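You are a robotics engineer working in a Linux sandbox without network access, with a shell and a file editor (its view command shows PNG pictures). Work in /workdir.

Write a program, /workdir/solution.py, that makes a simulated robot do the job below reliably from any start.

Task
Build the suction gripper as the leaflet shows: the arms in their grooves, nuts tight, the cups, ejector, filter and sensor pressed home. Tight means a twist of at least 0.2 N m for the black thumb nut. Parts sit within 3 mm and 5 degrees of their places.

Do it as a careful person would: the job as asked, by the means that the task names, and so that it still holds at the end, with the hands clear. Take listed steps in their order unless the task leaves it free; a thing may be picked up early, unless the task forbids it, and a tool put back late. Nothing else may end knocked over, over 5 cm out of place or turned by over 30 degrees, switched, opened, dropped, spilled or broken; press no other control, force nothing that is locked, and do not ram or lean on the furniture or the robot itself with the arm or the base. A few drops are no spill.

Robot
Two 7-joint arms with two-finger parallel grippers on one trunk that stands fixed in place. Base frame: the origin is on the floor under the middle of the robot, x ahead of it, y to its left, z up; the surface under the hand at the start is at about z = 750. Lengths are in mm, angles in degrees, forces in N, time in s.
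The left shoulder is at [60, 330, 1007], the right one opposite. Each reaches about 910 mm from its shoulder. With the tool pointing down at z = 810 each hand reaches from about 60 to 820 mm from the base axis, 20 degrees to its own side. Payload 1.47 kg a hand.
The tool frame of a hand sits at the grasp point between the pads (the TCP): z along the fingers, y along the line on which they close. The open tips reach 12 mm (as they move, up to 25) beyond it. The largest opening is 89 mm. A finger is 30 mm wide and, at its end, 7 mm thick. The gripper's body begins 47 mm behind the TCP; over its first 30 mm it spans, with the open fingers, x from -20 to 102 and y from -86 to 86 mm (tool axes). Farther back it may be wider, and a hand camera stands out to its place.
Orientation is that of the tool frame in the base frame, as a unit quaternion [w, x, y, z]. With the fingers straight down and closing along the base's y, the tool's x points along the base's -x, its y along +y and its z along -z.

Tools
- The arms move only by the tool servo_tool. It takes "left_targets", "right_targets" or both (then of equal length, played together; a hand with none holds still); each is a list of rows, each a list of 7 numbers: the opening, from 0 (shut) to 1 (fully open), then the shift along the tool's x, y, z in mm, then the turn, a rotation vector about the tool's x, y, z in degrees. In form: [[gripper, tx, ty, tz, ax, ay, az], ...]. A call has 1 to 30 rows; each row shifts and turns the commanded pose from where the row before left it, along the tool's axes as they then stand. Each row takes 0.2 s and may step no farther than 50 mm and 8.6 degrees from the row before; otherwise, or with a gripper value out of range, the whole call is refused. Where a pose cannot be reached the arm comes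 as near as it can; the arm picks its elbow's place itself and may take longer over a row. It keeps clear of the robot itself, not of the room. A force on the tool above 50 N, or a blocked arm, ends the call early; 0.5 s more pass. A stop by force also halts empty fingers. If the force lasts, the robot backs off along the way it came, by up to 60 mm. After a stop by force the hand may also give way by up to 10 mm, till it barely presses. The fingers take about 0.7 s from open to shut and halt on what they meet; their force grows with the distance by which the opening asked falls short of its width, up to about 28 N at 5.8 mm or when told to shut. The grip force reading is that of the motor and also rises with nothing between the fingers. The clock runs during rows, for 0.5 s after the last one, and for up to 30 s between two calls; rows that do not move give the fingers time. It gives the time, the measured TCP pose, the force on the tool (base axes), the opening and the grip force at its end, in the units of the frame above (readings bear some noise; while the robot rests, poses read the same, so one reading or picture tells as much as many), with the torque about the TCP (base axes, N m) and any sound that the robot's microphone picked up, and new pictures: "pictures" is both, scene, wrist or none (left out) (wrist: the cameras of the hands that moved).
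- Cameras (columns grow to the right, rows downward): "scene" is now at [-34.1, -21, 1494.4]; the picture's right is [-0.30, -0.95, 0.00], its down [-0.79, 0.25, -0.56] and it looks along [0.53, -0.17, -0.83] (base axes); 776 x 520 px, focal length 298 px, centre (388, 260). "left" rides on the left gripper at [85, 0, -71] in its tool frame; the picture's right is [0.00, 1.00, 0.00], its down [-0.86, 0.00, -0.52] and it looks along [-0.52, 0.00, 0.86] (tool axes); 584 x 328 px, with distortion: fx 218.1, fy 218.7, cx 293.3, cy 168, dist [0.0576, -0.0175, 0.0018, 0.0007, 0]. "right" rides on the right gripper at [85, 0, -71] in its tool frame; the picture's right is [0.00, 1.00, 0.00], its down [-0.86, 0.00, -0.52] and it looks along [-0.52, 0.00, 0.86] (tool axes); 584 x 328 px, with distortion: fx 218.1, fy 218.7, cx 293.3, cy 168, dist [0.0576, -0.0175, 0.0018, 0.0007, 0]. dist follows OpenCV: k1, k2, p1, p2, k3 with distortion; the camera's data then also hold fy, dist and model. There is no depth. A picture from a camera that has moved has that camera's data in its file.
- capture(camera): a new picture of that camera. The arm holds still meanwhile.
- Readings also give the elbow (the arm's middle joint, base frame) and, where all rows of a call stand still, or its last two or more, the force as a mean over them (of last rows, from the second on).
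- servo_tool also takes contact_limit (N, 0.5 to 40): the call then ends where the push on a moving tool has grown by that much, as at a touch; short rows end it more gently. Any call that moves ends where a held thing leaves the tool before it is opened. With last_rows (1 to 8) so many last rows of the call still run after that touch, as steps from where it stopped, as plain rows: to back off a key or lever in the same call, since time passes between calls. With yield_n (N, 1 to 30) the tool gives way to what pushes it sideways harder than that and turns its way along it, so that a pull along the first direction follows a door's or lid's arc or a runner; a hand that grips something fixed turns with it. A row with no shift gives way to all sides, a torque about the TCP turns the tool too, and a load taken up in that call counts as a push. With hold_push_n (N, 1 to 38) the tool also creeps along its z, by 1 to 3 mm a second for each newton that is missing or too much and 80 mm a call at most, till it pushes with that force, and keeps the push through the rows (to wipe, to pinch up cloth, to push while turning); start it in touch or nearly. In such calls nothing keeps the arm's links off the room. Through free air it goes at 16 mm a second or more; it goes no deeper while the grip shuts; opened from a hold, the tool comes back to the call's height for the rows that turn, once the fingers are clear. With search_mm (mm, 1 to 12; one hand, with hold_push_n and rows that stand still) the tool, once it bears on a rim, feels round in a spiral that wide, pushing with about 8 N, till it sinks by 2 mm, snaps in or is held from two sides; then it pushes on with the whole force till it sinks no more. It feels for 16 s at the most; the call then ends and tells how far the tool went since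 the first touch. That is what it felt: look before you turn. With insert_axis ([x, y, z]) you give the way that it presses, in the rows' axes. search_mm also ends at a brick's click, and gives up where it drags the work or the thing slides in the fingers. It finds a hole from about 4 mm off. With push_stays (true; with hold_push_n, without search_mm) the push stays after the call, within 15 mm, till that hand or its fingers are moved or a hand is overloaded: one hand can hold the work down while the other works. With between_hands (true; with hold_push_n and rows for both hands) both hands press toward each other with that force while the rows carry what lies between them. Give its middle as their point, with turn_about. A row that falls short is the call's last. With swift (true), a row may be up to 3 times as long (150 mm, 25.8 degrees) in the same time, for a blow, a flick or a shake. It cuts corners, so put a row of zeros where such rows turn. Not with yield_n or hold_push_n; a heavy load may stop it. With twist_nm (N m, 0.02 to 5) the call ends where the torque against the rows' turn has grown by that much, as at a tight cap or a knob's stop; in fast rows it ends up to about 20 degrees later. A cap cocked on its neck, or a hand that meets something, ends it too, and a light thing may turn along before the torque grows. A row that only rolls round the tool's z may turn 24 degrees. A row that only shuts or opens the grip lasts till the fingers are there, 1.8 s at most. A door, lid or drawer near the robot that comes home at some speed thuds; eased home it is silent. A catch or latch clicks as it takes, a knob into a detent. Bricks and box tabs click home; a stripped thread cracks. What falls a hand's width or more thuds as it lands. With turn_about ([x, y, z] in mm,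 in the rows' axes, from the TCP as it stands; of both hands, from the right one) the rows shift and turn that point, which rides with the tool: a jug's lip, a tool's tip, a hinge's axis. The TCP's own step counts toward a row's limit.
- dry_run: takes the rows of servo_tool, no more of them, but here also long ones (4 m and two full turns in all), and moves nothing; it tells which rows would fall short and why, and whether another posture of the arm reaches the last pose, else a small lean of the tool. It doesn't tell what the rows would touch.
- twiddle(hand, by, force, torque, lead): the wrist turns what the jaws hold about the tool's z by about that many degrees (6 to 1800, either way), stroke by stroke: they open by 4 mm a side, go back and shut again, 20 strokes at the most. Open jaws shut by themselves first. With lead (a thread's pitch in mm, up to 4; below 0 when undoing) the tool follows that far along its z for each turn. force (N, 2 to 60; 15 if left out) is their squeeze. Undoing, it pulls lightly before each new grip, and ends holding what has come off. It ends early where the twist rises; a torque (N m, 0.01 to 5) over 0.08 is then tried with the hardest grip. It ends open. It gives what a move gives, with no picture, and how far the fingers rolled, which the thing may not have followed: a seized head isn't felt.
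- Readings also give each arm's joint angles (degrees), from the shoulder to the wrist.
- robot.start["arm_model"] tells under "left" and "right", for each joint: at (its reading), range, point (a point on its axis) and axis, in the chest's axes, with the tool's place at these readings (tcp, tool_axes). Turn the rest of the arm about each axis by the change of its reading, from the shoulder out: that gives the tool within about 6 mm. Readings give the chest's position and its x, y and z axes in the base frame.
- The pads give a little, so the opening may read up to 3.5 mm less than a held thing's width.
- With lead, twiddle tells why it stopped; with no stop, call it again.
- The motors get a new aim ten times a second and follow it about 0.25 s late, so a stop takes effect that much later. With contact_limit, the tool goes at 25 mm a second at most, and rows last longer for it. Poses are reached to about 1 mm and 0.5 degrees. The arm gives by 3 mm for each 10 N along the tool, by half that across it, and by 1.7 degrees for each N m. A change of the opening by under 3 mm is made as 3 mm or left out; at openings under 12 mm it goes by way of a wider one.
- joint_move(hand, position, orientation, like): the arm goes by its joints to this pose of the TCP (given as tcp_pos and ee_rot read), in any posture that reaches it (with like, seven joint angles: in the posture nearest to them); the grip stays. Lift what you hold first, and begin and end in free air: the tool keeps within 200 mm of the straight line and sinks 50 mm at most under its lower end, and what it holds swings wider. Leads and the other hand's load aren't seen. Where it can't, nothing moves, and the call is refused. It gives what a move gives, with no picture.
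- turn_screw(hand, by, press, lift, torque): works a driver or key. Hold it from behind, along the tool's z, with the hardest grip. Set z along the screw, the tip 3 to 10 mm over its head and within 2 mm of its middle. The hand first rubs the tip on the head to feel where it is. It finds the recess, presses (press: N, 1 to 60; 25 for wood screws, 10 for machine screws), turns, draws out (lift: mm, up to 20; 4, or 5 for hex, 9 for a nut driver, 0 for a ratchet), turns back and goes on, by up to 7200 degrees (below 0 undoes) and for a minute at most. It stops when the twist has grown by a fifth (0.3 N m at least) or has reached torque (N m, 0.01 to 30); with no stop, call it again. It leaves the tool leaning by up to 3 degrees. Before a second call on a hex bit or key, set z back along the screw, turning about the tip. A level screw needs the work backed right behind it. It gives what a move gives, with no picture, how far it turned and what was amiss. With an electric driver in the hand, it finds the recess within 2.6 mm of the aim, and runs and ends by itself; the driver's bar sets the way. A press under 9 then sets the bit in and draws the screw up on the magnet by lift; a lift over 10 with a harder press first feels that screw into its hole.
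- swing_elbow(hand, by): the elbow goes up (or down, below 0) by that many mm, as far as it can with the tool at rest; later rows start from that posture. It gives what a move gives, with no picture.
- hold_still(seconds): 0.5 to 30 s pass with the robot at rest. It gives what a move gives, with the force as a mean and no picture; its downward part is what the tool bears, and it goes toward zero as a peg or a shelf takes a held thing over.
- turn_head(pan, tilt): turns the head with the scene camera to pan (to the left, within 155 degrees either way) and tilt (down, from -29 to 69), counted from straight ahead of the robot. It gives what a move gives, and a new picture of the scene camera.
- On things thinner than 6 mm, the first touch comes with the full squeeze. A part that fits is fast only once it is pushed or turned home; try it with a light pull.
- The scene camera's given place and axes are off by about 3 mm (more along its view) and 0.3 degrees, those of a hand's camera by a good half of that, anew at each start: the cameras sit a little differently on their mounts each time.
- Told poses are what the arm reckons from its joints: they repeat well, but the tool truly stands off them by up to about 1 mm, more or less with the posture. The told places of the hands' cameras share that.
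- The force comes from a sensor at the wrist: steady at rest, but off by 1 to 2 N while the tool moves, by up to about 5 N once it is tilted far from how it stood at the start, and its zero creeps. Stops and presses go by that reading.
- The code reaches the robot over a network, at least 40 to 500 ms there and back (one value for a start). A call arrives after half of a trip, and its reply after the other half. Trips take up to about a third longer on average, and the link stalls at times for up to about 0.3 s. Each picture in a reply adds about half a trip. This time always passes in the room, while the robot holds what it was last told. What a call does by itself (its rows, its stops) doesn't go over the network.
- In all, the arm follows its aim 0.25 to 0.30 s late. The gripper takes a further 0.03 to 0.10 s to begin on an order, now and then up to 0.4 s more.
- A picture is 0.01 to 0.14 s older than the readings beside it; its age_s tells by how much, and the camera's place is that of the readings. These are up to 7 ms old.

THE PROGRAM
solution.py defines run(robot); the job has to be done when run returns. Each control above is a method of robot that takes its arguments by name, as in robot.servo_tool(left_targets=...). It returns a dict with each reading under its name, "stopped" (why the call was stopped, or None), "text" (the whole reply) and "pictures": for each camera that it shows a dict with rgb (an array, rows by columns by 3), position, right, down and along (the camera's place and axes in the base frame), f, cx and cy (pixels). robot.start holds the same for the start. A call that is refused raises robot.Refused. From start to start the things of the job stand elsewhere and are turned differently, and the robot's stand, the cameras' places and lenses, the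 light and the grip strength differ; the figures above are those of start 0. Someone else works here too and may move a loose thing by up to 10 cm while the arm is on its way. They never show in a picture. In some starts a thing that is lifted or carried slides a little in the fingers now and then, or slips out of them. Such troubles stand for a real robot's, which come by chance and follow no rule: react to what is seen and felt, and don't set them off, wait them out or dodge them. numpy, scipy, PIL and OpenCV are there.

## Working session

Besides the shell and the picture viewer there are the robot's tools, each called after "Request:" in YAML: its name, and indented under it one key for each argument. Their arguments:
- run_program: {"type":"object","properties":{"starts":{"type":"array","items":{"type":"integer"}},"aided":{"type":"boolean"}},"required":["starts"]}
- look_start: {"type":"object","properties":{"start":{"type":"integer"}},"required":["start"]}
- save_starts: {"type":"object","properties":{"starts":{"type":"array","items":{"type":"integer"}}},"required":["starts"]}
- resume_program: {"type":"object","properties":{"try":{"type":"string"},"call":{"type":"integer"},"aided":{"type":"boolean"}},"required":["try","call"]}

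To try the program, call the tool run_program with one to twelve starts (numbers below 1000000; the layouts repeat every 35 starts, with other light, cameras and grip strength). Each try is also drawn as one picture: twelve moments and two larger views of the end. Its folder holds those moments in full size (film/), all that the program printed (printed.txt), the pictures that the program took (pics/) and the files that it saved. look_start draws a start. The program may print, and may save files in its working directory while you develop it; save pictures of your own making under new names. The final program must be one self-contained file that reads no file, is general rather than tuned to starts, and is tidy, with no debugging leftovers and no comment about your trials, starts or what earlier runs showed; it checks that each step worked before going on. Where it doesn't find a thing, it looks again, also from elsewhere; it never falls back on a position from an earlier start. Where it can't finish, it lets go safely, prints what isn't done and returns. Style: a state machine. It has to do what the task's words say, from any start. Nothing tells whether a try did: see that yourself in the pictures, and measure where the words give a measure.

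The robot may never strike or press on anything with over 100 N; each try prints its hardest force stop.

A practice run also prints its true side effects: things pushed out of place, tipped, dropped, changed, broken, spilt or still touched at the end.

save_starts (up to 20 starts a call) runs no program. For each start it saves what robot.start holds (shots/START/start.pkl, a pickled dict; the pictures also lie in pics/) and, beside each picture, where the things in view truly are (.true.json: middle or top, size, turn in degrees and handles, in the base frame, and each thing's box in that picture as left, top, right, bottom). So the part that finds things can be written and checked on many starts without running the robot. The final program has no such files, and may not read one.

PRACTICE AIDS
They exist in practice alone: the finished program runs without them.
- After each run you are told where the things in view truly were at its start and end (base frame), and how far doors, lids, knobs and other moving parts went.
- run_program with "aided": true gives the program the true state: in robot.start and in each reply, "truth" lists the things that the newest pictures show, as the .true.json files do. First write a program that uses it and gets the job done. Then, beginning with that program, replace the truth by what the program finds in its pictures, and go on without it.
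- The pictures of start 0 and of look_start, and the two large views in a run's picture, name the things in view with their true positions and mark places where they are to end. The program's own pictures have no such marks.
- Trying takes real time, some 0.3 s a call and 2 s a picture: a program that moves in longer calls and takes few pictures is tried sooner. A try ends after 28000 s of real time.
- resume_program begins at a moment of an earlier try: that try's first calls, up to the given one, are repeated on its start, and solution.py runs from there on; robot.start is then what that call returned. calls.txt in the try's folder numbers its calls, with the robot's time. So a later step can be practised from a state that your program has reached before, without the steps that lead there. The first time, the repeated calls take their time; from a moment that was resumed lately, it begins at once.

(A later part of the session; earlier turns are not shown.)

```bash
cd /workdir && cat src/c_hands.py src/d_vision.py
```

```text
# ---------------------------------------------------------------- the robot

SHOULDER = {'left': vec(60, 330, 1007), 'right': vec(60, -330, 1007)}
JOINT_SIGNS = {'left': vec(-1, 1, -1, 1, -1, 1, -1), 'right': np.ones(7)}
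JOINT_LOW, JOINT_HIGH = vec(-175, -116, -175, -3, -175, -95, -175), vec(175, 118, 175, 181, 175, 178, 175)
UPPER_ARM, FOREARM, WRIST = vec(52.5, 0, 293), vec(-77.5, 0, 342.5), vec(-76, 0, 246.8)
FLANGE = spin(2, 180)
DOWN = spin(1, 180)
ARM_STYLES = ((0, 1), (25, 1), (-25, 1), (50, 1), (-50, 1), (0, -1), (30, -1), (-30, -1))


def forward(side, joints):
    """The tool's pose, the elbow and the wrist at these joint angles."""
    q = np.moveaxis(joints * JOINT_SIGNS[side], -1, 0)
    upper = spin(2, q[0]) @ spin(1, q[1]) @ spin(2, q[2])
    fore = upper @ spin(1, q[3])
    hand = fore @ spin(2, q[4]) @ spin(1, q[5])
    elbow = SHOULDER[side] + upper @ UPPER_ARM
    wrist = elbow + fore @ FOREARM
    return Pose(hand @ spin(2, q[6]) @ FLANGE, wrist + hand @ WRIST), elbow, wrist


def posture(side, tool, style):
    """Joint angles for the tool's poses with the elbow's swing and the wrist's side of style, and how
    awkward they are: inf where the arm can't take them with room to spare."""
    swing, flip = np.radians(style[0]), style[1]
    upper_length, fore_length = norm(UPPER_ARM), norm(FOREARM)
    offset = np.degrees(np.arctan2(UPPER_ARM[0], UPPER_ARM[2]) - np.arctan2(FOREARM[0], FOREARM[2]))
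    z = tool.axis
    centre = tool.pos - WRIST[2] * z - SHOULDER[side]
    along = unit(centre) - 0.3 * Z
    for _ in range(12):
        y = flip * unit(np.cross(along, z))
        wrist = centre - WRIST[0] * np.cross(y, z)
        span, out = norm(wrist), unit(wrist)
        cosine = (span ** 2 - upper_length ** 2 - fore_length ** 2) / (2 * upper_length * fore_length)
        bend = np.degrees(np.arccos(np.clip(cosine, -1, 1))) + offset
        chord = UPPER_ARM + spin(1, bend) @ FOREARM
        level = unit(np.cross(Z, out))
        hinge = np.cos(swing) * level + np.sin(swing) * np.cross(out, level)
        upper = np.stack([np.cross(hinge, out), hinge, out], -1) @ spin(1, -bearing(chord[..., (2, 0)]))
        fore = upper @ spin(1, bend)
        along = fore[..., 2]
    hand = np.stack([np.cross(y, z), y, z], -1)
    m, n = transposed(fore) @ hand, transposed(hand) @ tool.rot @ FLANGE
    sign = np.where(dot(upper[..., :2, 2], out[..., :2]) >= 0, 1.0, -1.0)
    joints = JOINT_SIGNS[side] * np.degrees(np.stack([
        np.arctan2(sign * upper[..., 1, 2], sign * upper[..., 0, 2]),
        sign * np.arccos(np.clip(upper[..., 2, 2], -1, 1)),
        np.arctan2(sign * upper[..., 2, 1], -sign * upper[..., 2, 0]), np.radians(bend),
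        np.arctan2(-m[..., 0, 1], m[..., 1, 1]), np.arctan2(-m[..., 2, 0], m[..., 2, 2]),
        np.arctan2(n[..., 1, 0], n[..., 0, 0])], -1))
    slack = upper_length + fore_length - span
    room = np.minimum(joints - JOINT_LOW, JOINT_HIGH - joints).min(-1)
    cost = (abs(style[0]) / 12 + 4 * (flip < 0) + np.maximum(25 - slack, 0) ** 2 / 60
            + np.maximum(35 - room, 0) / 5 + np.maximum(15 - abs(joints[..., 5]), 0) / 5 + abs(joints[..., 6]) / 120)
    reached = (slack > 3) & (room > 10) & (norm(forward(side, joints)[0].pos - tool.pos) < 1)
    return joints, np.where(reached, cost, np.inf)


def best_posture(side, tools, rise=0.0):
    """For an array of poses: the least awkward joint angles from which the tool can also rise, their style and cost."""
    joints, styles, costs = np.zeros((len(tools), 7)), np.zeros(len(tools), int), np.full(len(tools), np.inf)
    near = norm(tools.pos - WRIST[2] * tools.axis - SHOULDER[side]) < norm(UPPER_ARM) + norm(FOREARM) - WRIST[0]
    for number, style in enumerate(ARM_STYLES):
        todo = np.flatnonzero(near & (costs > 2 + abs(style[0]) / 12 + 4 * (style[1] < 0)))
        if len(todo):
            found, cost = posture(side, tools[todo], style)
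            if rise:
                raised, cost_raised = posture(side, tools[todo].shifted(rise * Z), style)
                cost = np.where(abs(raised - found).max(-1) < 40, np.maximum(cost, cost_raised), np.inf)
            better = cost < costs[todo]
            joints[todo[better]], styles[todo[better]], costs[todo[better]] = found[better], number, cost[better]
    return joints, styles, costs


class Mishap(Exception):
    """A step went otherwise than planned."""


class Link:
    """The connection to the robot, with its newest readings."""

    def __init__(self, robot):
        self.robot, self.reply = robot, robot.start

    def call(self, name, **arguments):
        try:
            reply = getattr(self.robot, name)(**arguments)
        except self.robot.Refused as refusal:
            raise Mishap(f'{name} was refused: {refusal}') from refusal
        if 'left_tcp_pos' in reply:
            self.reply = reply
        return reply


class Hand:
    """One arm with its gripper. Rows go from the commanded pose, which is tracked in aim."""

    def __init__(self, link, side):
        self.link, self.side = link, side
        self.aim, self.opening = self.pose, FULL_OPENING
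        self.camera = CAMERA_MOUNT

    def _read(self, name):
        return np.array(self.link.reply[f'{self.side}_{name}'], float)

    @property
    def pose(self):
        return Pose(Rotation.from_quat(np.roll(self._read('ee_rot'), -1)).as_matrix(), self._read('tcp_pos'))

    @property
    def joints(self):
        return self._read('joint angles')

    @property
    def width(self):
        return float(self._read('grip_width'))

    @property
    def force(self):
        return self._read('force')

    @property
    def compliance(self):
        """How far the tool gives way to a force, in mm for each N."""
        joints, axis = self.joints, self.pose.axis
        lever = (forward(self.side, joints + 0.1 * np.eye(7))[0].pos - forward(self.side, joints)[0].pos) / np.radians(0.1)
        return 0.85e-6 * lever.T @ lever + 0.15 * (np.eye(3) + np.outer(axis, axis))

    def rows_to(self, goal, stride):
        shift, twist = goal.pos - self.aim.pos, turn_of(self.aim.rot.T @ goal.rot)
        count = int(max(1, np.ceil(norm(shift) / stride), np.ceil(norm(twist) / 6)))
        frames = self.aim.rot @ turn(np.arange(count)[:, None] * twist / count)
        return [[self.opening / FULL_OPENING, *(shift @ frame / count).tolist(), *(twist / count).tolist()]
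                for frame in frames]

    def servo(self, rows, **options):
        return self.link.call('servo_tool', **{f'{self.side}_targets': rows}, **options)

    def move(self, goal, opening=None, stride=30.0, **options):
        """Goes straight toward goal and gives the reply of the last call, which may tell of a stop."""
        if opening is not None:
            self.opening = float(np.clip(opening, 0, FULL_OPENING))
        start, rows = self.aim, self.rows_to(goal, stride)
        for first in range(0, len(rows), 30):
            reply = self.servo(rows[first:first + 30], **options)
            if reply['stopped'] and "on the row's line" in reply['text']:
                way = unit(goal.pos - start.pos)
                self.aim = Pose(goal.rot, start.pos + way * dot(self.pose.pos - start.pos, way))
                return reply
            if reply['stopped'] or 'out of reach' in reply['text']:
                self.aim = self.pose
                return reply
        self.aim = goal
        return reply

    def go(self, goal, opening=None, stride=30.0, **options):
        """Goes straight to goal through free air."""
        for _ in range(2):
            reply = self.move(goal, opening, stride, **options)
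            if reply['stopped']:
                raise Mishap(f'the {self.side} hand was stopped: {reply["stopped"]}')
            if norm(self.pose.pos - goal.pos) < 2.2 and norm(turn_of(self.pose.rot.T @ goal.rot)) < 1.5:
                return
            self.aim = self.pose
        raise Mishap(f'the {self.side} hand fell short of its aim')

    def set_opening(self, opening):
        return self.move(self.aim, opening)

    def swing(self, goal, joints):
        """Goes to goal by the joints."""
        quaternion = np.roll(Rotation.from_matrix(np.array(goal.rot)).as_quat(), 1)
        reply = self.link.call('joint_move', hand=self.side, position=goal.pos.tolist(),
                               orientation=quaternion.tolist(), like=joints.tolist())
        if reply['stopped'] or norm(self.pose.pos - goal.pos) > 8:
            self.aim = self.pose
            raise Mishap(f'the {self.side} arm was stopped on its way: {reply["stopped"]}')
        self.aim = goal


# ---------------------------------------------------------------- pictures

# For each material under balanced light: mean and spread of log brightness, log red/green and log blue/green,
# and how the last two change with the first.
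COLOURS = np.zeros((20, 8))
for _material, _row in {
#COLOURS
}.items():
    COLOURS[_material] = _row
DARK = 10.0
STRAY = -6.5
VARIED = (OTHER, STEEL, PAPER, CLOTH)


def colour_features(rgb):
    red, green, blue = np.moveaxis(np.log(rgb + np.float32(DARK)), -1, 0)
    return (red + green + blue) / 3, red - green, blue - green


def usual_rgb(material):
    bright, red, blue = np.moveaxis(COLOURS[material, :3], -1, 0)
    return np.exp((bright - (red + blue) / 3)[..., None] + np.stack([red, 0 * red, blue], -1)) - DARK


def likeness(material, features):
    """Log density of the pixels' colours for a material."""
    mean, spread, slope = np.split(COLOURS[material].astype(np.float32), (3, 6))
    bright = features[0] - mean[0]
    off = (bright / spread[0]) ** 2
    for i in (1, 2):
        off += ((features[i] - mean[i] - slope[i - 1] * bright) / spread[i]) ** 2
    floor = STRAY + 4 * (material in (OTHER, PAPER))
    return np.maximum(-2.76 - float(np.log(spread.prod())) - 5 * np.log1p(off / 8), floor)


@functools.lru_cache(maxsize=None)
def straightening(lens, distortion, focal, size):
    fx, fy, cx, cy = lens
    return cv2.initUndistortRectifyMap(
        np.array([[fx, 0, cx], [0, fy, cy], [0, 0, 1]]), np.array(distortion), None,
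        np.array([[focal, 0, cx], [0, focal, cy], [0, 0, 1]]), size, cv2.CV_32FC1)


@functools.lru_cache(maxsize=4)
def smoothed(view):
    return cv2.GaussianBlur(view.rgb.astype(np.float32), (0, 0), 0.6)


class View:
    """A hand camera's picture, freed of its distortion."""

    def __init__(self, hand, picture):
        left, _, right = np.linalg.svd(np.stack([picture['right'], picture['down'], picture['along']], 1))
        self.hand, self.width = hand, hand.width
        self.tool = Pose(left @ right, picture['position']) @ CAMERA_MOUNT.inverse()
        self.focal, self.centre = 1.05 * picture['f'], vec(picture['cx'], picture['cy']) - 0.5
        self.size = np.array(picture['rgb'].shape[1::-1])
        lens = (picture['f'], picture.get('fy', picture['f']), *self.centre)
        maps = straightening(lens, tuple(picture.get('dist', np.zeros(5))), self.focal, tuple(self.size.tolist()))
        self.rgb = cv2.remap(np.ascontiguousarray(picture['rgb']), *maps, cv2.INTER_CUBIC,
                             borderMode=cv2.BORDER_REPLICATE)
        self.gain = np.ones(3, np.float32)

    @property
    def camera(self):
        return self.tool @ self.hand.camera

    @property
    def smooth(self):
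        return smoothed(self)

    def project(self, points):
        """Pixels and depths of points."""
        camera = self.camera
        local = (points - camera.pos) @ camera.rot
        return self.focal * local[..., :2] / np.maximum(local[..., 2:], 5) + self.centre, local[..., 2]

    def rays(self, pixels):
        """The way from the camera through each pixel, for each mm of depth."""
        rot = self.camera.rot
        return (pixels - self.centre) / self.focal @ rot[:, :2].T + rot[:, 2]

    def frames(self, pixels, border=0):
        return ((pixels >= border) & (pixels <= self.size - 1 - border)).all(-1)

    def sample(self, image, pixels, how=cv2.INTER_LINEAR):
        return cv2.remap(image, pixels.astype(np.float32), None, how)

    def balance(self, things):
        """Sets the colour gains that give the table and the board their usual colours."""
        patch = Patch(self, things, step=6)
        plain = np.isin(patch.material, (TABLE, BOARD))
        if plain.sum() > 100:
            ratio = np.log(usual_rgb(patch.material[plain]) / np.maximum(self.rgb[patch.window][plain], 5))
            level = ratio.mean(1, keepdims=True)
            self.gain = np.exp(np.median(level) + np.median(ratio - level, 0)).astype(np.float32)


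class Patch:
    """A part of a view, with the depth and the material that the known things give each of its pixels."""

    def __init__(self, view, things, around=None, step=1, jaws_hide=True):
        self.view, self.step = view, step
        self.low, high = np.zeros(2, int), view.size
        if around is not None:
            pixels, _ = view.project(around)
            self.low = np.clip(pixels.min(0), 0, view.size - 1).astype(int)
            high = np.clip(pixels.max(0) + 1, self.low + 1, view.size).astype(int)
        self.window = np.s_[self.low[1]:high[1]:step, self.low[0]:high[0]:step]
        self.pixels = np.stack(np.meshgrid(*[np.arange(a, b, step) for a, b in zip(self.low, high)]), -1)
        self.eye, self.rays = view.camera.pos, view.rays(self.pixels).astype(np.float32)
        self.depth = np.full(self.pixels.shape[:2], np.inf, np.float32)
        self.material = np.full(self.depth.shape, OTHER, np.uint8)
        for solid, pose in things + [(jaws(round(view.width)), view.tool)] * jaws_hide:
            self.paint(solid, pose)

    def paint(self, solid, pose):
        pixels, depths = self.view.project(pose(solid.corners))
        cells = (pixels - self.low) / self.step
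        cut = (depths.min(1) < 5)[:, None]
        size = self.depth.shape[::-1]
        lows = np.clip(np.where(cut, 0, cells.min(1)), 0, size).astype(int)
        highs = np.clip(np.where(cut, size, cells.max(1) + 1), 0, size).astype(int)
        for piece in np.flatnonzero((highs > lows).all(1) & (depths.max(1) > 5)):
            box = np.s_[lows[piece, 1]:highs[piece, 1], lows[piece, 0]:highs[piece, 0]]
            depth, material = solid.cast(pose, self.eye, self.rays[box].reshape(-1, 3), [piece])
            depth = depth.reshape(self.depth[box].shape)
            self.material[box][depth < self.depth[box]] = solid.material[piece]
            self.depth[box] = np.minimum(depth, self.depth[box])

    def look_up(self, image, pixels):
        cells = np.clip(np.round((pixels - self.low) / self.step).astype(int), 0, np.array(image.shape[1::-1]) - 1)
        return image[cells[..., 1], cells[..., 0]]

    def features(self):
        return colour_features(self.view.rgb[self.window] * self.view.gain)

    def nearest(self):
        """The least depth of the known things round each pixel."""
        return cv2.erode(np.minimum(self.depth, 1e4), np.ones((3, 3), np.uint8))

    def expected(self):
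        """How well the known things in and next to each pixel account for its colour."""
        best = np.full(self.depth.shape, STRAY, np.float32)
        reach = np.ones((5, 5) if self.step == 1 else (3, 3), np.uint8)
        for material in np.unique(self.material):
            near = cv2.dilate((self.material == material).view(np.uint8), reach) > 0
            best[near] = np.maximum(best[near], likeness(material, [f[near] for f in self.features]))
        return best

    def evidence(self, material):
        """How much better this material accounts for each pixel than the known things do."""
        return np.clip(likeness(material, self.features) - self.expected, -3, 3)


class Witness:
    """Tells how well a solid at given poses accounts for what a view shows round some place."""

    def __init__(self, view, things, solid, around, budget):
        pixels, _ = view.project(around)
        outline = cv2.convexHull(np.clip(pixels, -view.size, 2 * view.size).astype(np.float32))
        step = int(np.clip(np.sqrt(cv2.contourArea(outline) / budget) + 0.5, 1, 6))
        patch = Patch(view, things, around, step)
        inside = np.zeros(patch.depth.shape, np.uint8)
        cv2.fillConvexPoly(inside, np.round((outline - patch.low) / step).astype(np.int32), 1)
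        inside = inside > 0
        self.solid, self.eye, self.area = solid, patch.eye, step * step
        self.rays, self.nearest = patch.rays[inside], patch.nearest[inside] + 12
        self.evidence = np.zeros((len(COLOURS), len(self.rays)), np.float32)
        for material in np.unique(solid.material):
            self.evidence[material] = patch.evidence(material)[inside]

    def judge(self, poses):
        """The evidence summed over the pixels that the solid would show in, and their number."""
        depth, material = self.solid.cast(poses, self.eye, self.rays)
        seen = depth < self.nearest
        evidence = self.evidence[material, np.arange(len(self.rays))]
        return (evidence * seen).sum(-1) * self.area, seen.sum(-1) * self.area


def trace_edges(patch, solid, pose, reach):
    """Looks for the solid's edges up to reach pixels from where they should show. For each edge point that
    should show it gives the point, how its pixel moves across the edge with it, the offset found and a weight."""
    view, camera = patch.view, patch.view.camera
    points, tangents = solid.edges(pose.inverse()(camera.pos))
    points, tangents = pose(points), tangents @ pose.rot.T
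    pixels, depths = view.project(points)
    keep = view.frames(pixels, 4) & (depths > 20)
    points, tangents, pixels, depths = points[keep], tangents[keep], pixels[keep], depths[keep]
    normals = unit(view.project(points + 0.1 * tangents)[0] - pixels)[:, ::-1] * (1, -1)
    probes = pixels + vec(0, 0.7, -0.7)[:, None, None] * normals
    own, material = solid.cast(pose, camera.pos, view.rays(probes.reshape(-1, 2)))
    own, material = own.reshape(3, -1), material.reshape(3, -1)
    material = np.where(np.isfinite(own), material, patch.look_up(patch.material, probes))
    own = np.minimum(own, 1e4)
    hidden = patch.look_up(patch.nearest, pixels + vec(0, 1.5, -1.5)[:, None, None] * normals).min(0) < depths - 5
    keep = ~hidden & (own[0] > depths - 2.3) & ((material[1] != material[2]) | (abs(own[1] - own[2]) > 4))
    if not keep.any():
        return np.zeros((0, 3)), np.zeros((0, 3)), np.zeros(0), np.zeros(0)
    points, pixels, depths, normals, sides = points[keep], pixels[keep], depths[keep], normals[keep], material[1:, keep]

    steps = np.arange(-reach - 0.5, reach + 0.6, 0.5)
    profile = view.sample(view.smooth, pixels[:, None] + steps[:, None] * normals[:, None], cv2.INTER_CUBIC) * view.gain
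    change, steps = profile[:, 2:] - profile[:, :-2], steps[1:-1]
    contrast = usual_rgb(sides[0]) - usual_rgb(sides[1])
    foreseen = (norm(contrast) > 70) & ~np.isin(sides, VARIED).any(0)
    strength = np.where(foreseen[:, None], dot(change, unit(contrast)[:, None]), norm(change))
    peak = np.clip((strength * np.exp(-0.5 * (steps / reach) ** 2)).argmax(1), 1, len(steps) - 2)
    before, top, after = (strength[np.arange(len(peak)), peak + k] for k in (-1, 0, 1))
    offsets = steps[peak] + 0.5 * np.clip(0.5 * (before - after) / np.minimum(before - 2 * top + after, -1e-6), -1, 1)
    weights = np.minimum(top / 30, 1) * ((top >= np.maximum(before, after) - 1) & (top > 7))
    slope = np.c_[view.focal * normals, -dot(pixels - view.centre, normals)] / depths[:, None]
    return points, slope @ camera.rot.T, offsets, weights


class Fit:
    """A rigid group of (solid, place) whose pose is to be fitted to the edges in some patches. spread is the
    doubt about it, three shifts and three turns along the axes of frame. A carried group rides with the tool."""

    def __init__(self, members, pose, spread, patches=(), frame=None, carried=False):
        self.members, self.patches, self.carried = members, patches, carried
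        self.frame = pose if frame is None else frame
        self.local = self.frame.inverse() @ pose
        self.spread, self.moved = np.array(spread, float), np.zeros(6)
        self.support = 0.0

    @property
    def pose(self):
        return self.frame @ Pose(turn(self.moved[3:]), self.moved[:3]) @ self.local

    def lever(self, points, slopes, base):
        frame = base @ self.frame
        return np.c_[slopes @ frame.rot, np.radians(np.cross(points - frame(self.moved[:3]), slopes) @ frame.rot)]

    def solved(self, reaches=(4, 3, 2, 2)):
        fit_edges([self], reaches)
        return self


def fit_edges(fits, reaches, cameras=None):
    """Moves the fits, and those of the hands' cameras if given, till the edges meet those in the pictures."""
    cameras = cameras or {}
    every = [*fits, *cameras.values()]
    columns = {fit: np.s_[6 * i:6 * i + 6] for i, fit in enumerate(every)}
    stiffness = np.concatenate([fit.spread for fit in every]) ** -2
    for reach in reaches:
        normal, pull = np.diag(stiffness), -stiffness * np.concatenate([fit.moved for fit in every])
        for fit in fits:
            found = [np.zeros(0, bool)]
            for patch, (solid, place) in itertools.product(fit.patches, fit.members):
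                view = patch.view
                base = view.tool if fit.carried else Pose()
                points, slopes, offsets, weights = trace_edges(patch, solid, base @ fit.pose @ place, reach)
                found.append((weights > 0) & (abs(offsets) < 1))
                lever = np.zeros((len(points), len(pull)))
                lever[:, columns[fit]] = fit.lever(points, slopes, base)
                if view.hand in cameras:
                    lever[:, columns[cameras[view.hand]]] = -cameras[view.hand].lever(points, slopes, view.tool)
                weights = 2 * weights / (1 + (offsets / (0.2 * reach)) ** 2) / (1 + len(points) / 400)
                normal += lever.T @ (lever * weights[:, None])
                pull += lever.T @ (weights * offsets)
            found = np.concatenate(found)
            fit.support = found.sum() / max(len(found), 20)
        step = np.linalg.solve(normal, pull)
        for fit in every:
            fit.moved += step[columns[fit]]
        for hand, fit in cameras.items():
            hand.camera = fit.pose
```

```bash
cd /workdir && cat src/e_world.py src/colours.txt; cat tmp/off.py tmp/surv.py tmp/build.py
```

```text
# ---------------------------------------------------------------- the world as it is known

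class Relief:
    """The heights of things over the table, in square cells."""
    CELL, CORNER, SHAPE = 2.0, vec(100, -1000), (520, 1000)

    def __init__(self, heights):
        self.heights = heights

    @classmethod
    def level(cls, height):
        return cls(np.full(cls.SHAPE, height, np.float32))

    def cells(self, points):
        rows, columns = (np.clip(((points[..., i] - self.CORNER[i]) / self.CELL).astype(np.int32), 0, self.SHAPE[i] - 1)
                         for i in (0, 1))
        return rows * self.SHAPE[1] + columns

    def plus(self, things):
        heights = self.heights.copy()
        for solid, pose in things:
            points = pose(solid.skin(1.4))
            np.maximum.at(heights.ravel(), self.cells(points), points[:, 2].astype(np.float32))
        return Relief(heights)

    def widened(self, by):
        size = 2 * round(by / self.CELL) + 1
        shape = cv2.MORPH_ELLIPSE if size < 12 else cv2.MORPH_RECT
        return Relief(cv2.dilate(self.heights, cv2.getStructuringElement(shape, (size, size))))

    def gaps(self, points):
        """How far each point is above the relief."""
        return points[..., 2] - self.heights.ravel()[self.cells(points)]


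class Chart:
    """What several views show on level planes, in the cells of a frame, and where shapes fit it."""
    CELL = 4.0

    def __init__(self, patches, frame, xs, ys):
        self.patches, self.frame, self.corner = patches, frame, vec(xs[0], ys[0])
        xs, ys = np.arange(*xs, self.CELL), np.arange(*ys, self.CELL)
        self.points = grid(xs, ys, [0]).reshape(len(xs), len(ys), 3)

    def layer(self, height, image_of):
        total, weight = np.zeros(self.points.shape[:2]), np.full(self.points.shape[:2], 0.15)
        for patch in self.patches:
            pixels, depths = patch.view.project(self.frame(self.points + height * Z))
            seen = patch.view.frames(pixels) & (depths > 20) & (patch.look_up(patch.nearest, pixels) > depths - 25)
            worth = seen * (300 / np.maximum(depths, 200)) ** 2
            total += worth * patch.view.sample(image_of(patch), (pixels - patch.low) / patch.step)
            weight += worth
        return (total / weight).astype(np.float32)

    def evidence(self, height, material):
        return self.layer(height, lambda patch: patch.evidence(material))

    def places(self, shapes, yaws, apart=20):
        """Yields (score, pose) for the best places of a figure, the best first. shapes pairs layers with the
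        rectangles (x0, x1, y0, y1, weight) that should lie on them."""
        best, turned = np.full(self.points.shape[:2], -np.inf), np.zeros(self.points.shape[:2])
        half = max(np.hypot(np.abs(box[:2]).max(), np.abs(box[2:4]).max()) for _, boxes in shapes for box in boxes)
        line = np.arange(-(half // self.CELL), half // self.CELL + 1) * self.CELL
        for yaw in yaws:
            x, y, _ = (grid(line, line, [0]) @ spin(2, yaw)).T
            score = 0
            for layer, boxes in shapes:
                masks = [(x >= x0) & (x <= x1) & (y >= y0) & (y <= y1) for x0, x1, y0, y1, _ in boxes]
                kernel = sum(mask * box[4] / max(mask.sum(), 1) for mask, box in zip(masks, boxes))
                score = score + cv2.filter2D(layer, -1, kernel.reshape(len(line), -1), borderType=cv2.BORDER_CONSTANT)
            turned[score > best] = yaw
            best = np.maximum(best, score)
        while True:
            cell = np.unravel_index(best.argmax(), best.shape)
            yield best[cell], self.frame @ Pose(spin(2, turned[cell]), self.points[cell])
            best[norm(self.points - self.points[cell]) < apart] = -np.inf


@dataclass(eq=False)
class Part:
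    """A part whose place is known, with the views that have shown it there."""
    kind: Kind
    pose: Pose
    views: list = field(default_factory=list)
    slot: object = None

    @property
    def middle(self):
        return self.pose(self.kind.solid.middle)

    @property
    def thing(self):
        return self.kind.solid, self.pose


@dataclass(eq=False)
class Slot:
    """A place for a part on the body, or on the arm in another slot. The part first meets it entry above its seat."""
    name: str
    kind: Kind
    seat: Pose
    entry: float
    carrier: object = None
    part: Part = None
    place: Pose = None
    tight: bool = False


def leaflet_steps():
    """The slots that each step of the leaflet fills."""
    sides = ('left', 'right', 'middle')
    arms = [Slot(f'{side} arm', kind, Pose(pos=(0, y, 67)), 27)
            for side, kind, y in zip(sides, (LONG_ARM, LONG_ARM, SHORT_ARM), STUDS)]
    nuts = [Slot(f'{side} nut', NUT, Pose(pos=(0, y, 86.3)), 7.7) for side, y in zip(sides, STUDS)]
    cups = [Slot(f'{end} cup of the {arm.name}', kind, Pose(pos=(sign * arm.kind.reach, 0, 35.7)), 9.3, arm)
            for arm, kind in zip(arms, (BLUE_CUP, BLUE_CUP, ORANGE_CUP)) for end, sign in (('far', 1), ('near', -1))]
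    fittings = [Slot(kind.name, kind, Pose(pos=(x, y, 67.4)), 10) for kind, (x, y) in zip(FITTINGS, PORTS)]
    return [arms[:2], arms[2:], nuts, cups[:4], cups[4:], *[[slot] for slot in fittings]]


def tumbled(kind, guesses):
    """Poses from rows of the part's middle, yaw, pitch and roll."""
    rot = spin(2, guesses[..., 3]) @ spin(1, guesses[..., 4]) @ spin(0, guesses[..., 5])
    return Pose(rot, guesses[..., :3] - rot @ kind.solid.middle)


def guess_of(kind, pose):
    middle = pose(kind.solid.middle)
    if kind.is_arm:
        return np.r_[middle, Rotation.from_matrix(np.array(pose.rot)).as_euler('ZYX', degrees=True)]
    return np.r_[middle, bearing(pose.axis), angle(pose.axis, Z), 0]


def at_rest(kind, guesses):
    """The guesses, each turned to the nearest way in which the part can lie on a level surface."""
    free, level = (5, 4) if kind.is_arm else (4, 5)
    rests = np.r_[kind.rests, np.negative(kind.rests)]
    guesses = guesses.copy()
    guesses[:, free] = rests[abs(guesses[:, free, None] - rests).argmin(1)]
    guesses[:, level] = 0
    return guesses


def all_ways(kind, place):
    """Guesses for the ways in which a part may lie at a place."""
    if kind.is_arm:
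        ways = grid([bearing(place.rot[:, 0])], [0], (0, 0, 0, 0, 25, -25, 50, -50, 90, -90, 90, -90))
        return np.c_[np.tile(place.pos, (len(ways), 1)), ways] + np.outer(ways[:, 2] / 15, np.r_[place.rot[:, 1], 0, 0, 0]) * 0
    lying = [rest for rest in kind.rests if 0 < rest < 180]
    ways = np.r_[grid([0, 90, 180], [0, 180], [0]), grid(np.arange(0, 360, 24), lying, [0]),
                 grid(np.arange(0, 360, 60), [30], [0])]
    return np.c_[np.tile(place.pos, (len(ways), 1)), ways]


class World:
    """Where the board, the body and the parts are, as the pictures have shown."""
    SEARCH = ((48, 7, 5.0, 10), (16, 18, 4.0, 10), (9, 26, 2.8, 7), (5, 40, 2.0, 5), (3, 50, 1.3, 3.5),
              (2, 60, 0.8, 2.2), (1, 80, 0.5, 1.4), (1, 80, 0.3, 1.0))
    WORK_AREA = (-420, 260), (-480, 480)

    def __init__(self):
        self.board = self.body = self.leaflet = None
        self.floor = self.bench = None
        self.parts = []
        self.steps = leaflet_steps()
        self.slots = [slot for step in self.steps for slot in step]
        self.sockets = [Slot('socket', None, Pose(pos=(-90, y, 2)), 10) for y in SOCKETS]

    def seat(self, slot):
        if slot in self.sockets:
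            return self.board @ slot.seat
        return self.body @ (slot.seat if slot.carrier is None else (slot.carrier.place or slot.carrier.seat) @ slot.seat)

    def mounted(self):
        return [slot for slot in self.slots if slot.part]

    def loose(self, kind=None):
        return [part for part in self.parts if part.slot not in self.slots and kind in (None, part.kind)]

    def missing(self, kind):
        return kind.count - sum(part.kind is kind for part in self.parts)

    def move_body(self, pose):
        self.body = pose
        for slot in self.mounted():
            slot.part.pose = pose @ slot.place

    def things(self, without=()):
        """The known things as (solid, pose); without names parts, or the solids of the board or the body."""
        leaflet = [(LEAFLET, self.leaflet @ LEAFLET_LEAN)] if self.leaflet else []
        fixed = [(SURROUNDINGS, self.board), (KIT_BOARD, self.board), *leaflet, (BODY, self.body)]
        return ([thing for thing in fixed if thing[0] not in without]
                + [part.thing for part in self.parts if part not in without])

    def relief(self, without=()):
        return self.bench.plus([(BODY, self.body)] + [part.thing for part in self.parts if part not in without])

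    @staticmethod
    def bareness(patch):
        """1 where the table's blue shows, -1 elsewhere."""
        return np.clip((patch.features[2] - patch.features[1] - 0.3) * 8, -1, 1)

    def find_board(self, views):
        """Looks for the board as a rectangle with bare table round it."""
        chart = Chart([Patch(view, [], step=2) for view in views], Pose(pos=(0, 0, TABLE_TOP + BOARD_THICKNESS)),
                      (200, 1000), (-750, 750))
        x0, x1, y0, y1 = PANEL[:4]
        rims = [(x0, x0 + 20, y0, y1, -1), (x0 - 20, x0, y0, y1, 1), (x1 - 20, x1, y0, y1, -1), (x1, x1 + 20, y0, y1, 1),
                (x0, x1, y0, y0 + 20, -1), (x0, x1, y0 - 20, y0, 1), (x0, x1, y1 - 20, y1, -1), (x0, x1, y1, y1 + 20, 1)]
        score, pose = next(chart.places([(chart.layer(0, self.bareness), rims)], np.arange(-20, 21, 2)))
        if score > 3:
            self.board = self.body = pose
        return score > 3

    def find_leaflet(self, views):
        """Looks behind the board for the leaflet's foot."""
        self.leaflet = None
        chart = Chart([Patch(view, self.things(), step=2) for view in views], self.board, (130, 330), (-400, 400))
        foot = [(0, 16, -205, 205, -3), (-16, 0, -205, 205, 3), (0, 16, 215, 240, 1), (0, 16, -240, -215, 1),
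                (0, 16, 180, 205, -1), (0, 16, -205, -180, -1)]
        _, pose = next(chart.places([(chart.layer(-BOARD_THICKNESS, self.bareness), foot)], np.arange(-10, 11)))
        self.leaflet = Fit([(LEAFLET, LEAFLET_LEAN)], pose.shifted(-BOARD_THICKNESS * Z), (4, 4, 0.01, 0.01, 0.01, 1),
                           chart.patches).solved().pose

    def body_fit(self, views, shift, twist):
        members = [(BODY, Pose())] + [(slot.kind.solid, slot.place) for slot in self.mounted() if slot.kind.is_arm]
        rest = self.things([BODY] + [slot.part for slot in self.mounted() if slot.kind.is_arm])
        patches = [Patch(view, rest, step=2) for view in views]
        return Fit(members, self.body, (shift, shift, 0.5, 0.1, 0.1, twist), patches)

    def find_body(self, views):
        rest = self.things([BODY] + [slot.part for slot in self.mounted()])
        chart = Chart([Patch(view, rest, step=2) for view in views], self.board, (-300, 260), (-350, 350))
        shapes = [(chart.evidence(67, SILVER), [(-16, 16, -130, 130, 2)]),
                  (chart.evidence(12, PLATE), [(30, 62, -86, 86, 1), (-50, -30, -86, 86, 1)]),
                  (chart.evidence(67, BLOCK), [(22, 40, 44, 68, 0.5), (-40, -22, 44, 68, 0.5)])]
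        self.move_body(next(chart.places(shapes, np.arange(-45, 46, 3)))[1])
        fit = self.body_fit(views, 5, 2).solved((5, 4, 3, 2))
        self.move_body(fit.pose)
        return fit.support > 0.35

    def map_bench(self, views):
        """Finds the board, the body and the leaflet exactly, and how the cameras truly sit on the hands."""
        for view in views:
            view.balance(self.things())
        rest = self.things([KIT_BOARD])
        board = Fit([(KIT_BOARD, Pose())], self.board, (5, 5, 0.4, 0.03, 0.03, 1.5),
                    [Patch(view, rest, step=2) for view in views])
        self.board = board.solved((8, 6, 4, 3)).pose
        self.body = self.board
        if not self.find_body(views):
            return False
        body = self.body_fit(views, 5, 2)
        cameras, jaw_fits = {}, []
        for hand in {view.hand for view in views}:
            cameras[hand] = Fit([], CAMERA_MOUNT, (1.2, 1.2, 2.2, 0.2, 0.2, 0.2))
            patches = [Patch(view, self.things(), step=2, jaws_hide=False) for view in views if view.hand is hand]
            jaw_fits.append(Fit([(fingers(patches[0].view.width), Pose())], Pose(), (0.2, 0.1, 0.2, 0.01, 0.01, 0.01),
                                patches[:3], carried=True))
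        fit_edges([board, body, *jaw_fits], (8, 6, 4, 3, 2, 2), cameras)
        self.board, self.body = board.pose, body.pose
        self.find_leaflet(views)
        table = Relief.level(self.board.pos[2] - BOARD_THICKNESS)
        self.floor = table.plus([(Solid([PANEL, *RESTS]), self.board)])
        cloths = Solid(SURROUNDINGS.boxes[1:], SURROUNDINGS.cones)
        self.bench = table.plus([(KIT_BOARD, self.board), (cloths, self.board), (LEAFLET, self.leaflet @ LEAFLET_LEAN)])
        Solid.skin.cache_clear()
        return board.support > 0.35 and body.support > 0.35

    def best_views(self, views, point, count, without=()):
        """The views that show a point largest and with least in its way."""
        worth, things = [], self.things(without)
        for view in views:
            pixels, depths = view.project(point + grid((-9, 9), (-9, 9), (0, 9)))
            seen = view.frames(pixels, 3) & (depths > 40)
            if seen.any():
                rays = view.rays(pixels)
                for solid, pose in [(jaws(round(view.width)), view.tool)] + [t for t in things if t[0] is BODY]:
                    seen &= solid.cast(pose, view.camera.pos, rays)[0] > depths - 15
            worth.append(seen.mean() ** 2 / depths.mean() ** 2 if seen.mean() > 0.4 else 0)
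        return [views[i] for i in np.argsort(worth)[::-1][:count] if worth[i]]

    def settle(self, kind, guesses, views, without=(), rounds=SEARCH, weights=None):
        """The pose near the guesses at which a part best accounts for the views, and the mean evidence for it."""
        solid, random = kind.solid, np.random.default_rng(0)
        reach = 2.5 * rounds[0][2]
        around = tumbled(kind, guesses)(solid.hull(reach) if kind.is_arm else solid.hull(reach * 0.7)).reshape(-1, 3)
        things = self.things(without)
        witnesses = [Witness(view, things, solid, around, 1500 if kind.is_arm else 700) for view in views]
        weights = np.ones(len(views)) if weights is None else weights
        underside = solid.skin(5)
        scale = vec(1, 1, 0.7, 0.25, 0.2, 1.5) if kind.is_arm else vec(1, 1, 0.7, 1.3, 0.8, 0.5)

        def gaps_of(rows):
            return self.floor.gaps(tumbled(kind, rows)(underside)).min(-1)

        def scores_of(rows):
            poses = tumbled(kind, rows)
            total = sum(weight * witness.judge(poses)[0] for weight, witness in zip(weights, witnesses))
            askew = np.minimum(norm(at_rest(kind, rows) - rows) / 5, 1) ** 2
            gaps = gaps_of(rows)
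            return total - abs(total) * (0.02 * askew + 0.012 * np.log1p((gaps / 1.5) ** 2) + 0.02 * np.maximum(-gaps - 1, 0))

        best, scores = guesses, np.zeros(len(guesses))
        for keep, brood, shift, twist in rounds:
            best = best[np.argsort(-scores, kind='stable')[:keep]]
            rows = np.repeat(best, brood, 0)
            child = np.arange(len(rows)) % brood > 0
            noise = random.normal(size=rows.shape) * (random.random(rows.shape) < 0.65)
            rows += noise * scale * np.repeat((shift, twist), 3) * child[:, None]
            rested, dropped = (child & (random.random(len(rows)) < share) for share in (0.45, 0.65))
            rows[rested] = at_rest(kind, rows[rested])
            rows[dropped, 2] -= gaps_of(rows[dropped])
            scores = scores_of(rows).reshape(len(best), brood)
            best, scores = rows.reshape(len(best), brood, 6)[np.arange(len(best)), scores.argmax(1)], scores.max(1)
        pose = tumbled(kind, best[scores.argmax()])
        evidence, area = np.sum([witness.judge(pose) for witness in witnesses], 0)
        return pose, evidence / max(area, 150)

    def detect(self, views):
        """Looks in the views for the parts whose places aren't known."""
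        chart = Chart([Patch(view, self.things(), step=2) for view in views], self.board, *self.WORK_AREA)
        for kind in KINDS:
            if not self.missing(kind):
                continue
            if kind.is_arm:
                layer = np.maximum(chart.evidence(4, kind.colour), chart.evidence(17, kind.colour))
                half = kind.solid.high[0]
                figure = [(-half, half, -7, 7, 1), (-half, half, 18, 26, -0.15), (-half, half, -26, -18, -0.15)]
                places = chart.places([(layer, figure)], np.arange(0, 180, 4), apart=25)
            else:
                places = chart.places([(chart.evidence(10, kind.colour), [(-9, 9, -9, 9, 1)])], [0])
            found = []
            for score, place in itertools.islice(places, self.missing(kind) + 14):
                place = place.shifted(12 * Z)
                if score < -0.5 or len(found) >= self.missing(kind) + len(found) + 1:
                    break
                taken = [norm(part.pose(part.kind.solid.skin(5)) - place.pos).min() for part in self.parts]
                chosen = self.best_views(views, place.pos, 4)
                if min(taken, default=99) < 9 or not chosen:
                    continue
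                pose, quality = self.settle(kind, all_ways(kind, place), chosen)
                print(kind.name, round(score, 2), round(quality, 2), pose(kind.solid.middle)) if DEBUG else None
                if quality > 0.6:
                    found.append((quality, Part(kind, pose, chosen)))
                    self.parts.append(found[-1][1])
            for _, part in sorted(found, key=lambda pair: pair[0])[:max(0, -self.missing(kind))]:
                self.parts.remove(part)

    OTHER: (4.93, 0.000, 0.000, 0.80, 0.150, 0.150, 0, 0),
    TABLE: (4.91, -0.388, 0.279, 0.30, 0.060, 0.060, 0, 0),
    BOARD: (5.21, 0.037, -0.112, 0.20, 0.030, 0.030, 0, 0),
    SILVER: (5.28, -0.010, 0.005, 0.30, 0.060, 0.060, 0, 0),
    STEEL: (5.08, 0.000, 0.000, 0.30, 0.060, 0.060, 0, 0),
    BRASS: (4.85, 0.223, -0.901, 0.35, 0.150, 0.150, 0, 0),
    BLACK: (4.11, 0.000, 0.033, 0.30, 0.060, 0.060, 0, 0),
    PLATE: (4.58, -0.054, 0.128, 0.30, 0.060, 0.060, 0, 0),
    BLOCK: (4.94, -0.423, 0.322, 0.30, 0.060, 0.060, 0, 0),
    BLUE: (4.53, -0.531, 0.778, 0.35, 0.150, 0.150, 0, 0),
    ORANGE: (4.66, 0.714, -1.099, 0.35, 0.150, 0.150, 0, 0),
    RED: (4.48, 1.253, -0.087, 0.35, 0.150, 0.150, 0, 0),
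    GREEN: (4.47, -0.916, -0.693, 0.35, 0.150, 0.150, 0, 0),
    WHITE: (5.44, 0.013, -0.044, 0.30, 0.060, 0.060, 0, 0),
    YELLOW: (5.03, 0.154, -1.099, 0.35, 0.150, 0.150, 0, 0),
    FINGER: (3.69, 0.000, 0.000, 0.30, 0.060, 0.060, 0, 0),
    PAPER: (5.44, 0.013, -0.044, 0.30, 0.060, 0.060, 0, 0),
    CLOTH: (5.39, 0.000, 0.000, 0.30, 0.060, 0.060, 0, 0),
    HOLE: (3.56, 0.000, 0.000, 0.30, 0.060, 0.060, 0, 0),
    GREY: (4.41, -0.025, 0.036, 0.30, 0.060, 0.060, 0, 0),
# offline helpers: exec(open('tmp/off.py').read())
import sys,pickle,glob,time,os
sys.path.insert(0,'/workdir/tmp');import build
exec(compile(build.source(build.ALL),'/workdir/tmp/all.py','exec'));open('/workdir/tmp/all.py','w').write(build.source(build.ALL))
np.set_printoptions(precision=2,suppress=True,linewidth=180)
BODIES=pickle.load(open('/workdir/tmp/bodies.pkl','rb'));TRUTH0=pickle.load(open('/workdir/tmp/truth0.pkl','rb'))
NAMES='OTHER TABLE BOARD SILVER STEEL BRASS BLACK PLATE BLOCK BLUE ORANGE RED GREEN WHITE YELLOW FINGER PAPER CLOTH HOLE GREY'.split()
KIND_OF={'long silver arm':LONG_ARM,'short black arm':SHORT_ARM,'black thumb nut':NUT,'blue bellows cup':BLUE_CUP,'orange flat cup':ORANGE_CUP,'red ejector':EJECTOR,'white filter':FILTER,'green vacuum sensor':SENSOR}
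class FakeHand:
    def __init__(s,side): s.side=side;s.camera=CAMERA_MOUNT;s.width=88.8
def load_shots(f):
    H={h:FakeHand(h) for h in SHOULDER};out=[]
    for s in pickle.load(open(f,'rb')):
        h=H[s['side']];h.width=s['width'];v=View(h,s['picture']);v.tag=s['tag'];v.truth=s['truth'];out.append(v)
    return int(f.split('start')[1].split('/')[0].split('_')[0]),H,out
def tile(ims,cols):
    H=max(i.shape[0] for i in ims);W=max(i.shape[1] for i in ims)
    ims=[cv2.copyMakeBorder(i,0,H-i.shape[0],0,W-i.shape[1],cv2.BORDER_CONSTANT) for i in ims]
    while len(ims)%cols: ims.append(np.zeros_like(ims[0]))
    return np.vstack([np.hstack(ims[i:i+cols]) for i in range(0,len(ims),cols)])
def overlay(v,things,zoom=1,around=None,col=(0,0,255)):
    im=cv2.resize(np.ascontiguousarray(v.rgb[...,::-1]),None,fx=zoom,fy=zoom,interpolation=cv2.INTER_CUBIC);P=Patch(v,things)
    for s,p in things:
        pts,_=s.edges(p.inverse()(v.camera.pos));uv,d=v.project(p(pts));ok=v.frames(uv)&(d>5)
        ok&=cv2.dilate(np.minimum(P.depth,1e4),np.ones((2,2)))[np.clip(uv[:,1].round().astype(int),0,327),np.clip(uv[:,0].round().astype(int),0,583)]>d-2
        for a in uv[ok]: cv2.circle(im,tuple(np.round(((a+.5)*zoom-.5)*4).astype(int)),2,col,-1,cv2.LINE_AA,2)
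    if around is not None:
        uv,_=v.project(around);lo=np.clip(uv.min(0),0,v.size-2).astype(int)*zoom;hi=np.clip(uv.max(0),2,v.size).astype(int)*zoom;im=im[lo[1]:hi[1],lo[0]:hi[0]]
    return im
exec(open('tmp/off.py').read())
DEBUG=len(sys.argv)>2 and sys.argv[2]=='v'
def truth_of(s,V):
    T={}
    for v in V[::-1]:
        for t in v.truth:
            if t['name'] in KIND_OF and not any(k[0]==t['name'] and norm(vec(*k[1])-t['centre'])<12 for k in T): T[t['name'],tuple(t['centre'])]=t
    return list(T.values())
def compare(W,T,tag=''):
    out=[];used=set();E=[]
    for t in T:
        k=KIND_OF[t['name']];c=[p for p in W.parts if p.kind is k];p=min(c,key=lambda p:norm(p.middle-t['centre']),default=None)
        if p is None or norm(p.middle-t['centre'])>25: out.append('MISSED %s %s'%(k.name,t['centre']));continue
        used.add(p);e=p.middle-t['centre'];tilt=angle(p.pose.axis,Z);dy=0
        if k.is_arm: dy=(bearing(p.pose.rot[:,0])-t['yaw'])%180-90
        elif 20<t['tilt']<160: dy=(bearing(p.pose.axis)-t['yaw']+45)%90-45
        E.append(np.r_[e,tilt-t['tilt']])
        if norm(e)>3 or abs(tilt-t['tilt'])>7 or k.is_arm and abs(dy)>2: out.append('%s err %s tilt %.0f/%d dyaw %.0f'%(k.name,e,tilt,t['tilt'],dy))
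    out+=['FALSE %s %s'%(p.kind.name,p.middle) for p in W.parts if p not in used]
    print(tag,'rms',np.sqrt(np.mean(np.square(E),0)),'mean',np.mean(E,0));[print('     ',o) for o in out]
if __name__=='__main__':
  for f in sorted(glob.glob(sys.argv[1])):
    s,H,V=load_shots(f);B=vec(*BODIES[s%35],758);S=[v for v in V if v.tag=='s'];W=World();t0=time.time()
    ok=W.find_board([S[0]]);b0=W.board;ok2=W.map_bench(S);t1=time.time()
    L=[t for v in V for t in v.truth if 'leaf' in t['name']]
    print(s,s%35,ok,ok2,b0.pos-B,'board',W.board.pos-B,'%.2f'%turn_of(W.board.rot)[2],'body',W.body.pos-B,'%.2f'%turn_of(W.body.rot)[2],'leaf',W.leaflet(vec(95,0,133))-L[0]['centre'] if L else None)
    W.detect(S);compare(W,truth_of(s,V),'   %.1f %.1f s'%(t1-t0,time.time()-t1))
    pickle.dump(dict(board=(W.board.rot,W.board.pos),body=(W.body.rot,W.body.pos),leaflet=(W.leaflet.rot,W.leaflet.pos),cams={h:(x.camera.rot,x.camera.pos) for h,x in H.items()},parts=[(KINDS.index(p.kind),p.pose.rot,p.pose.pos) for p in W.parts]),open(f.replace('shots','found'),'wb'))
import sys,os,pickle
import numpy as np
def source(pieces):
    s=''.join(open(f'/workdir/src/{f}.py').read() for f in pieces)
    return s.replace('#COLOURS\n',open('/workdir/src/colours.txt').read())
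ALL=[f[:-3] for f in sorted(os.listdir('/workdir/src')) if f[1]=='_' and f.endswith('.py') and f[0]<'z']
if __name__=='__main__':
    open('/workdir/solution.py','w').write(source(ALL+sys.argv[1:]).rstrip()+'\n')
```

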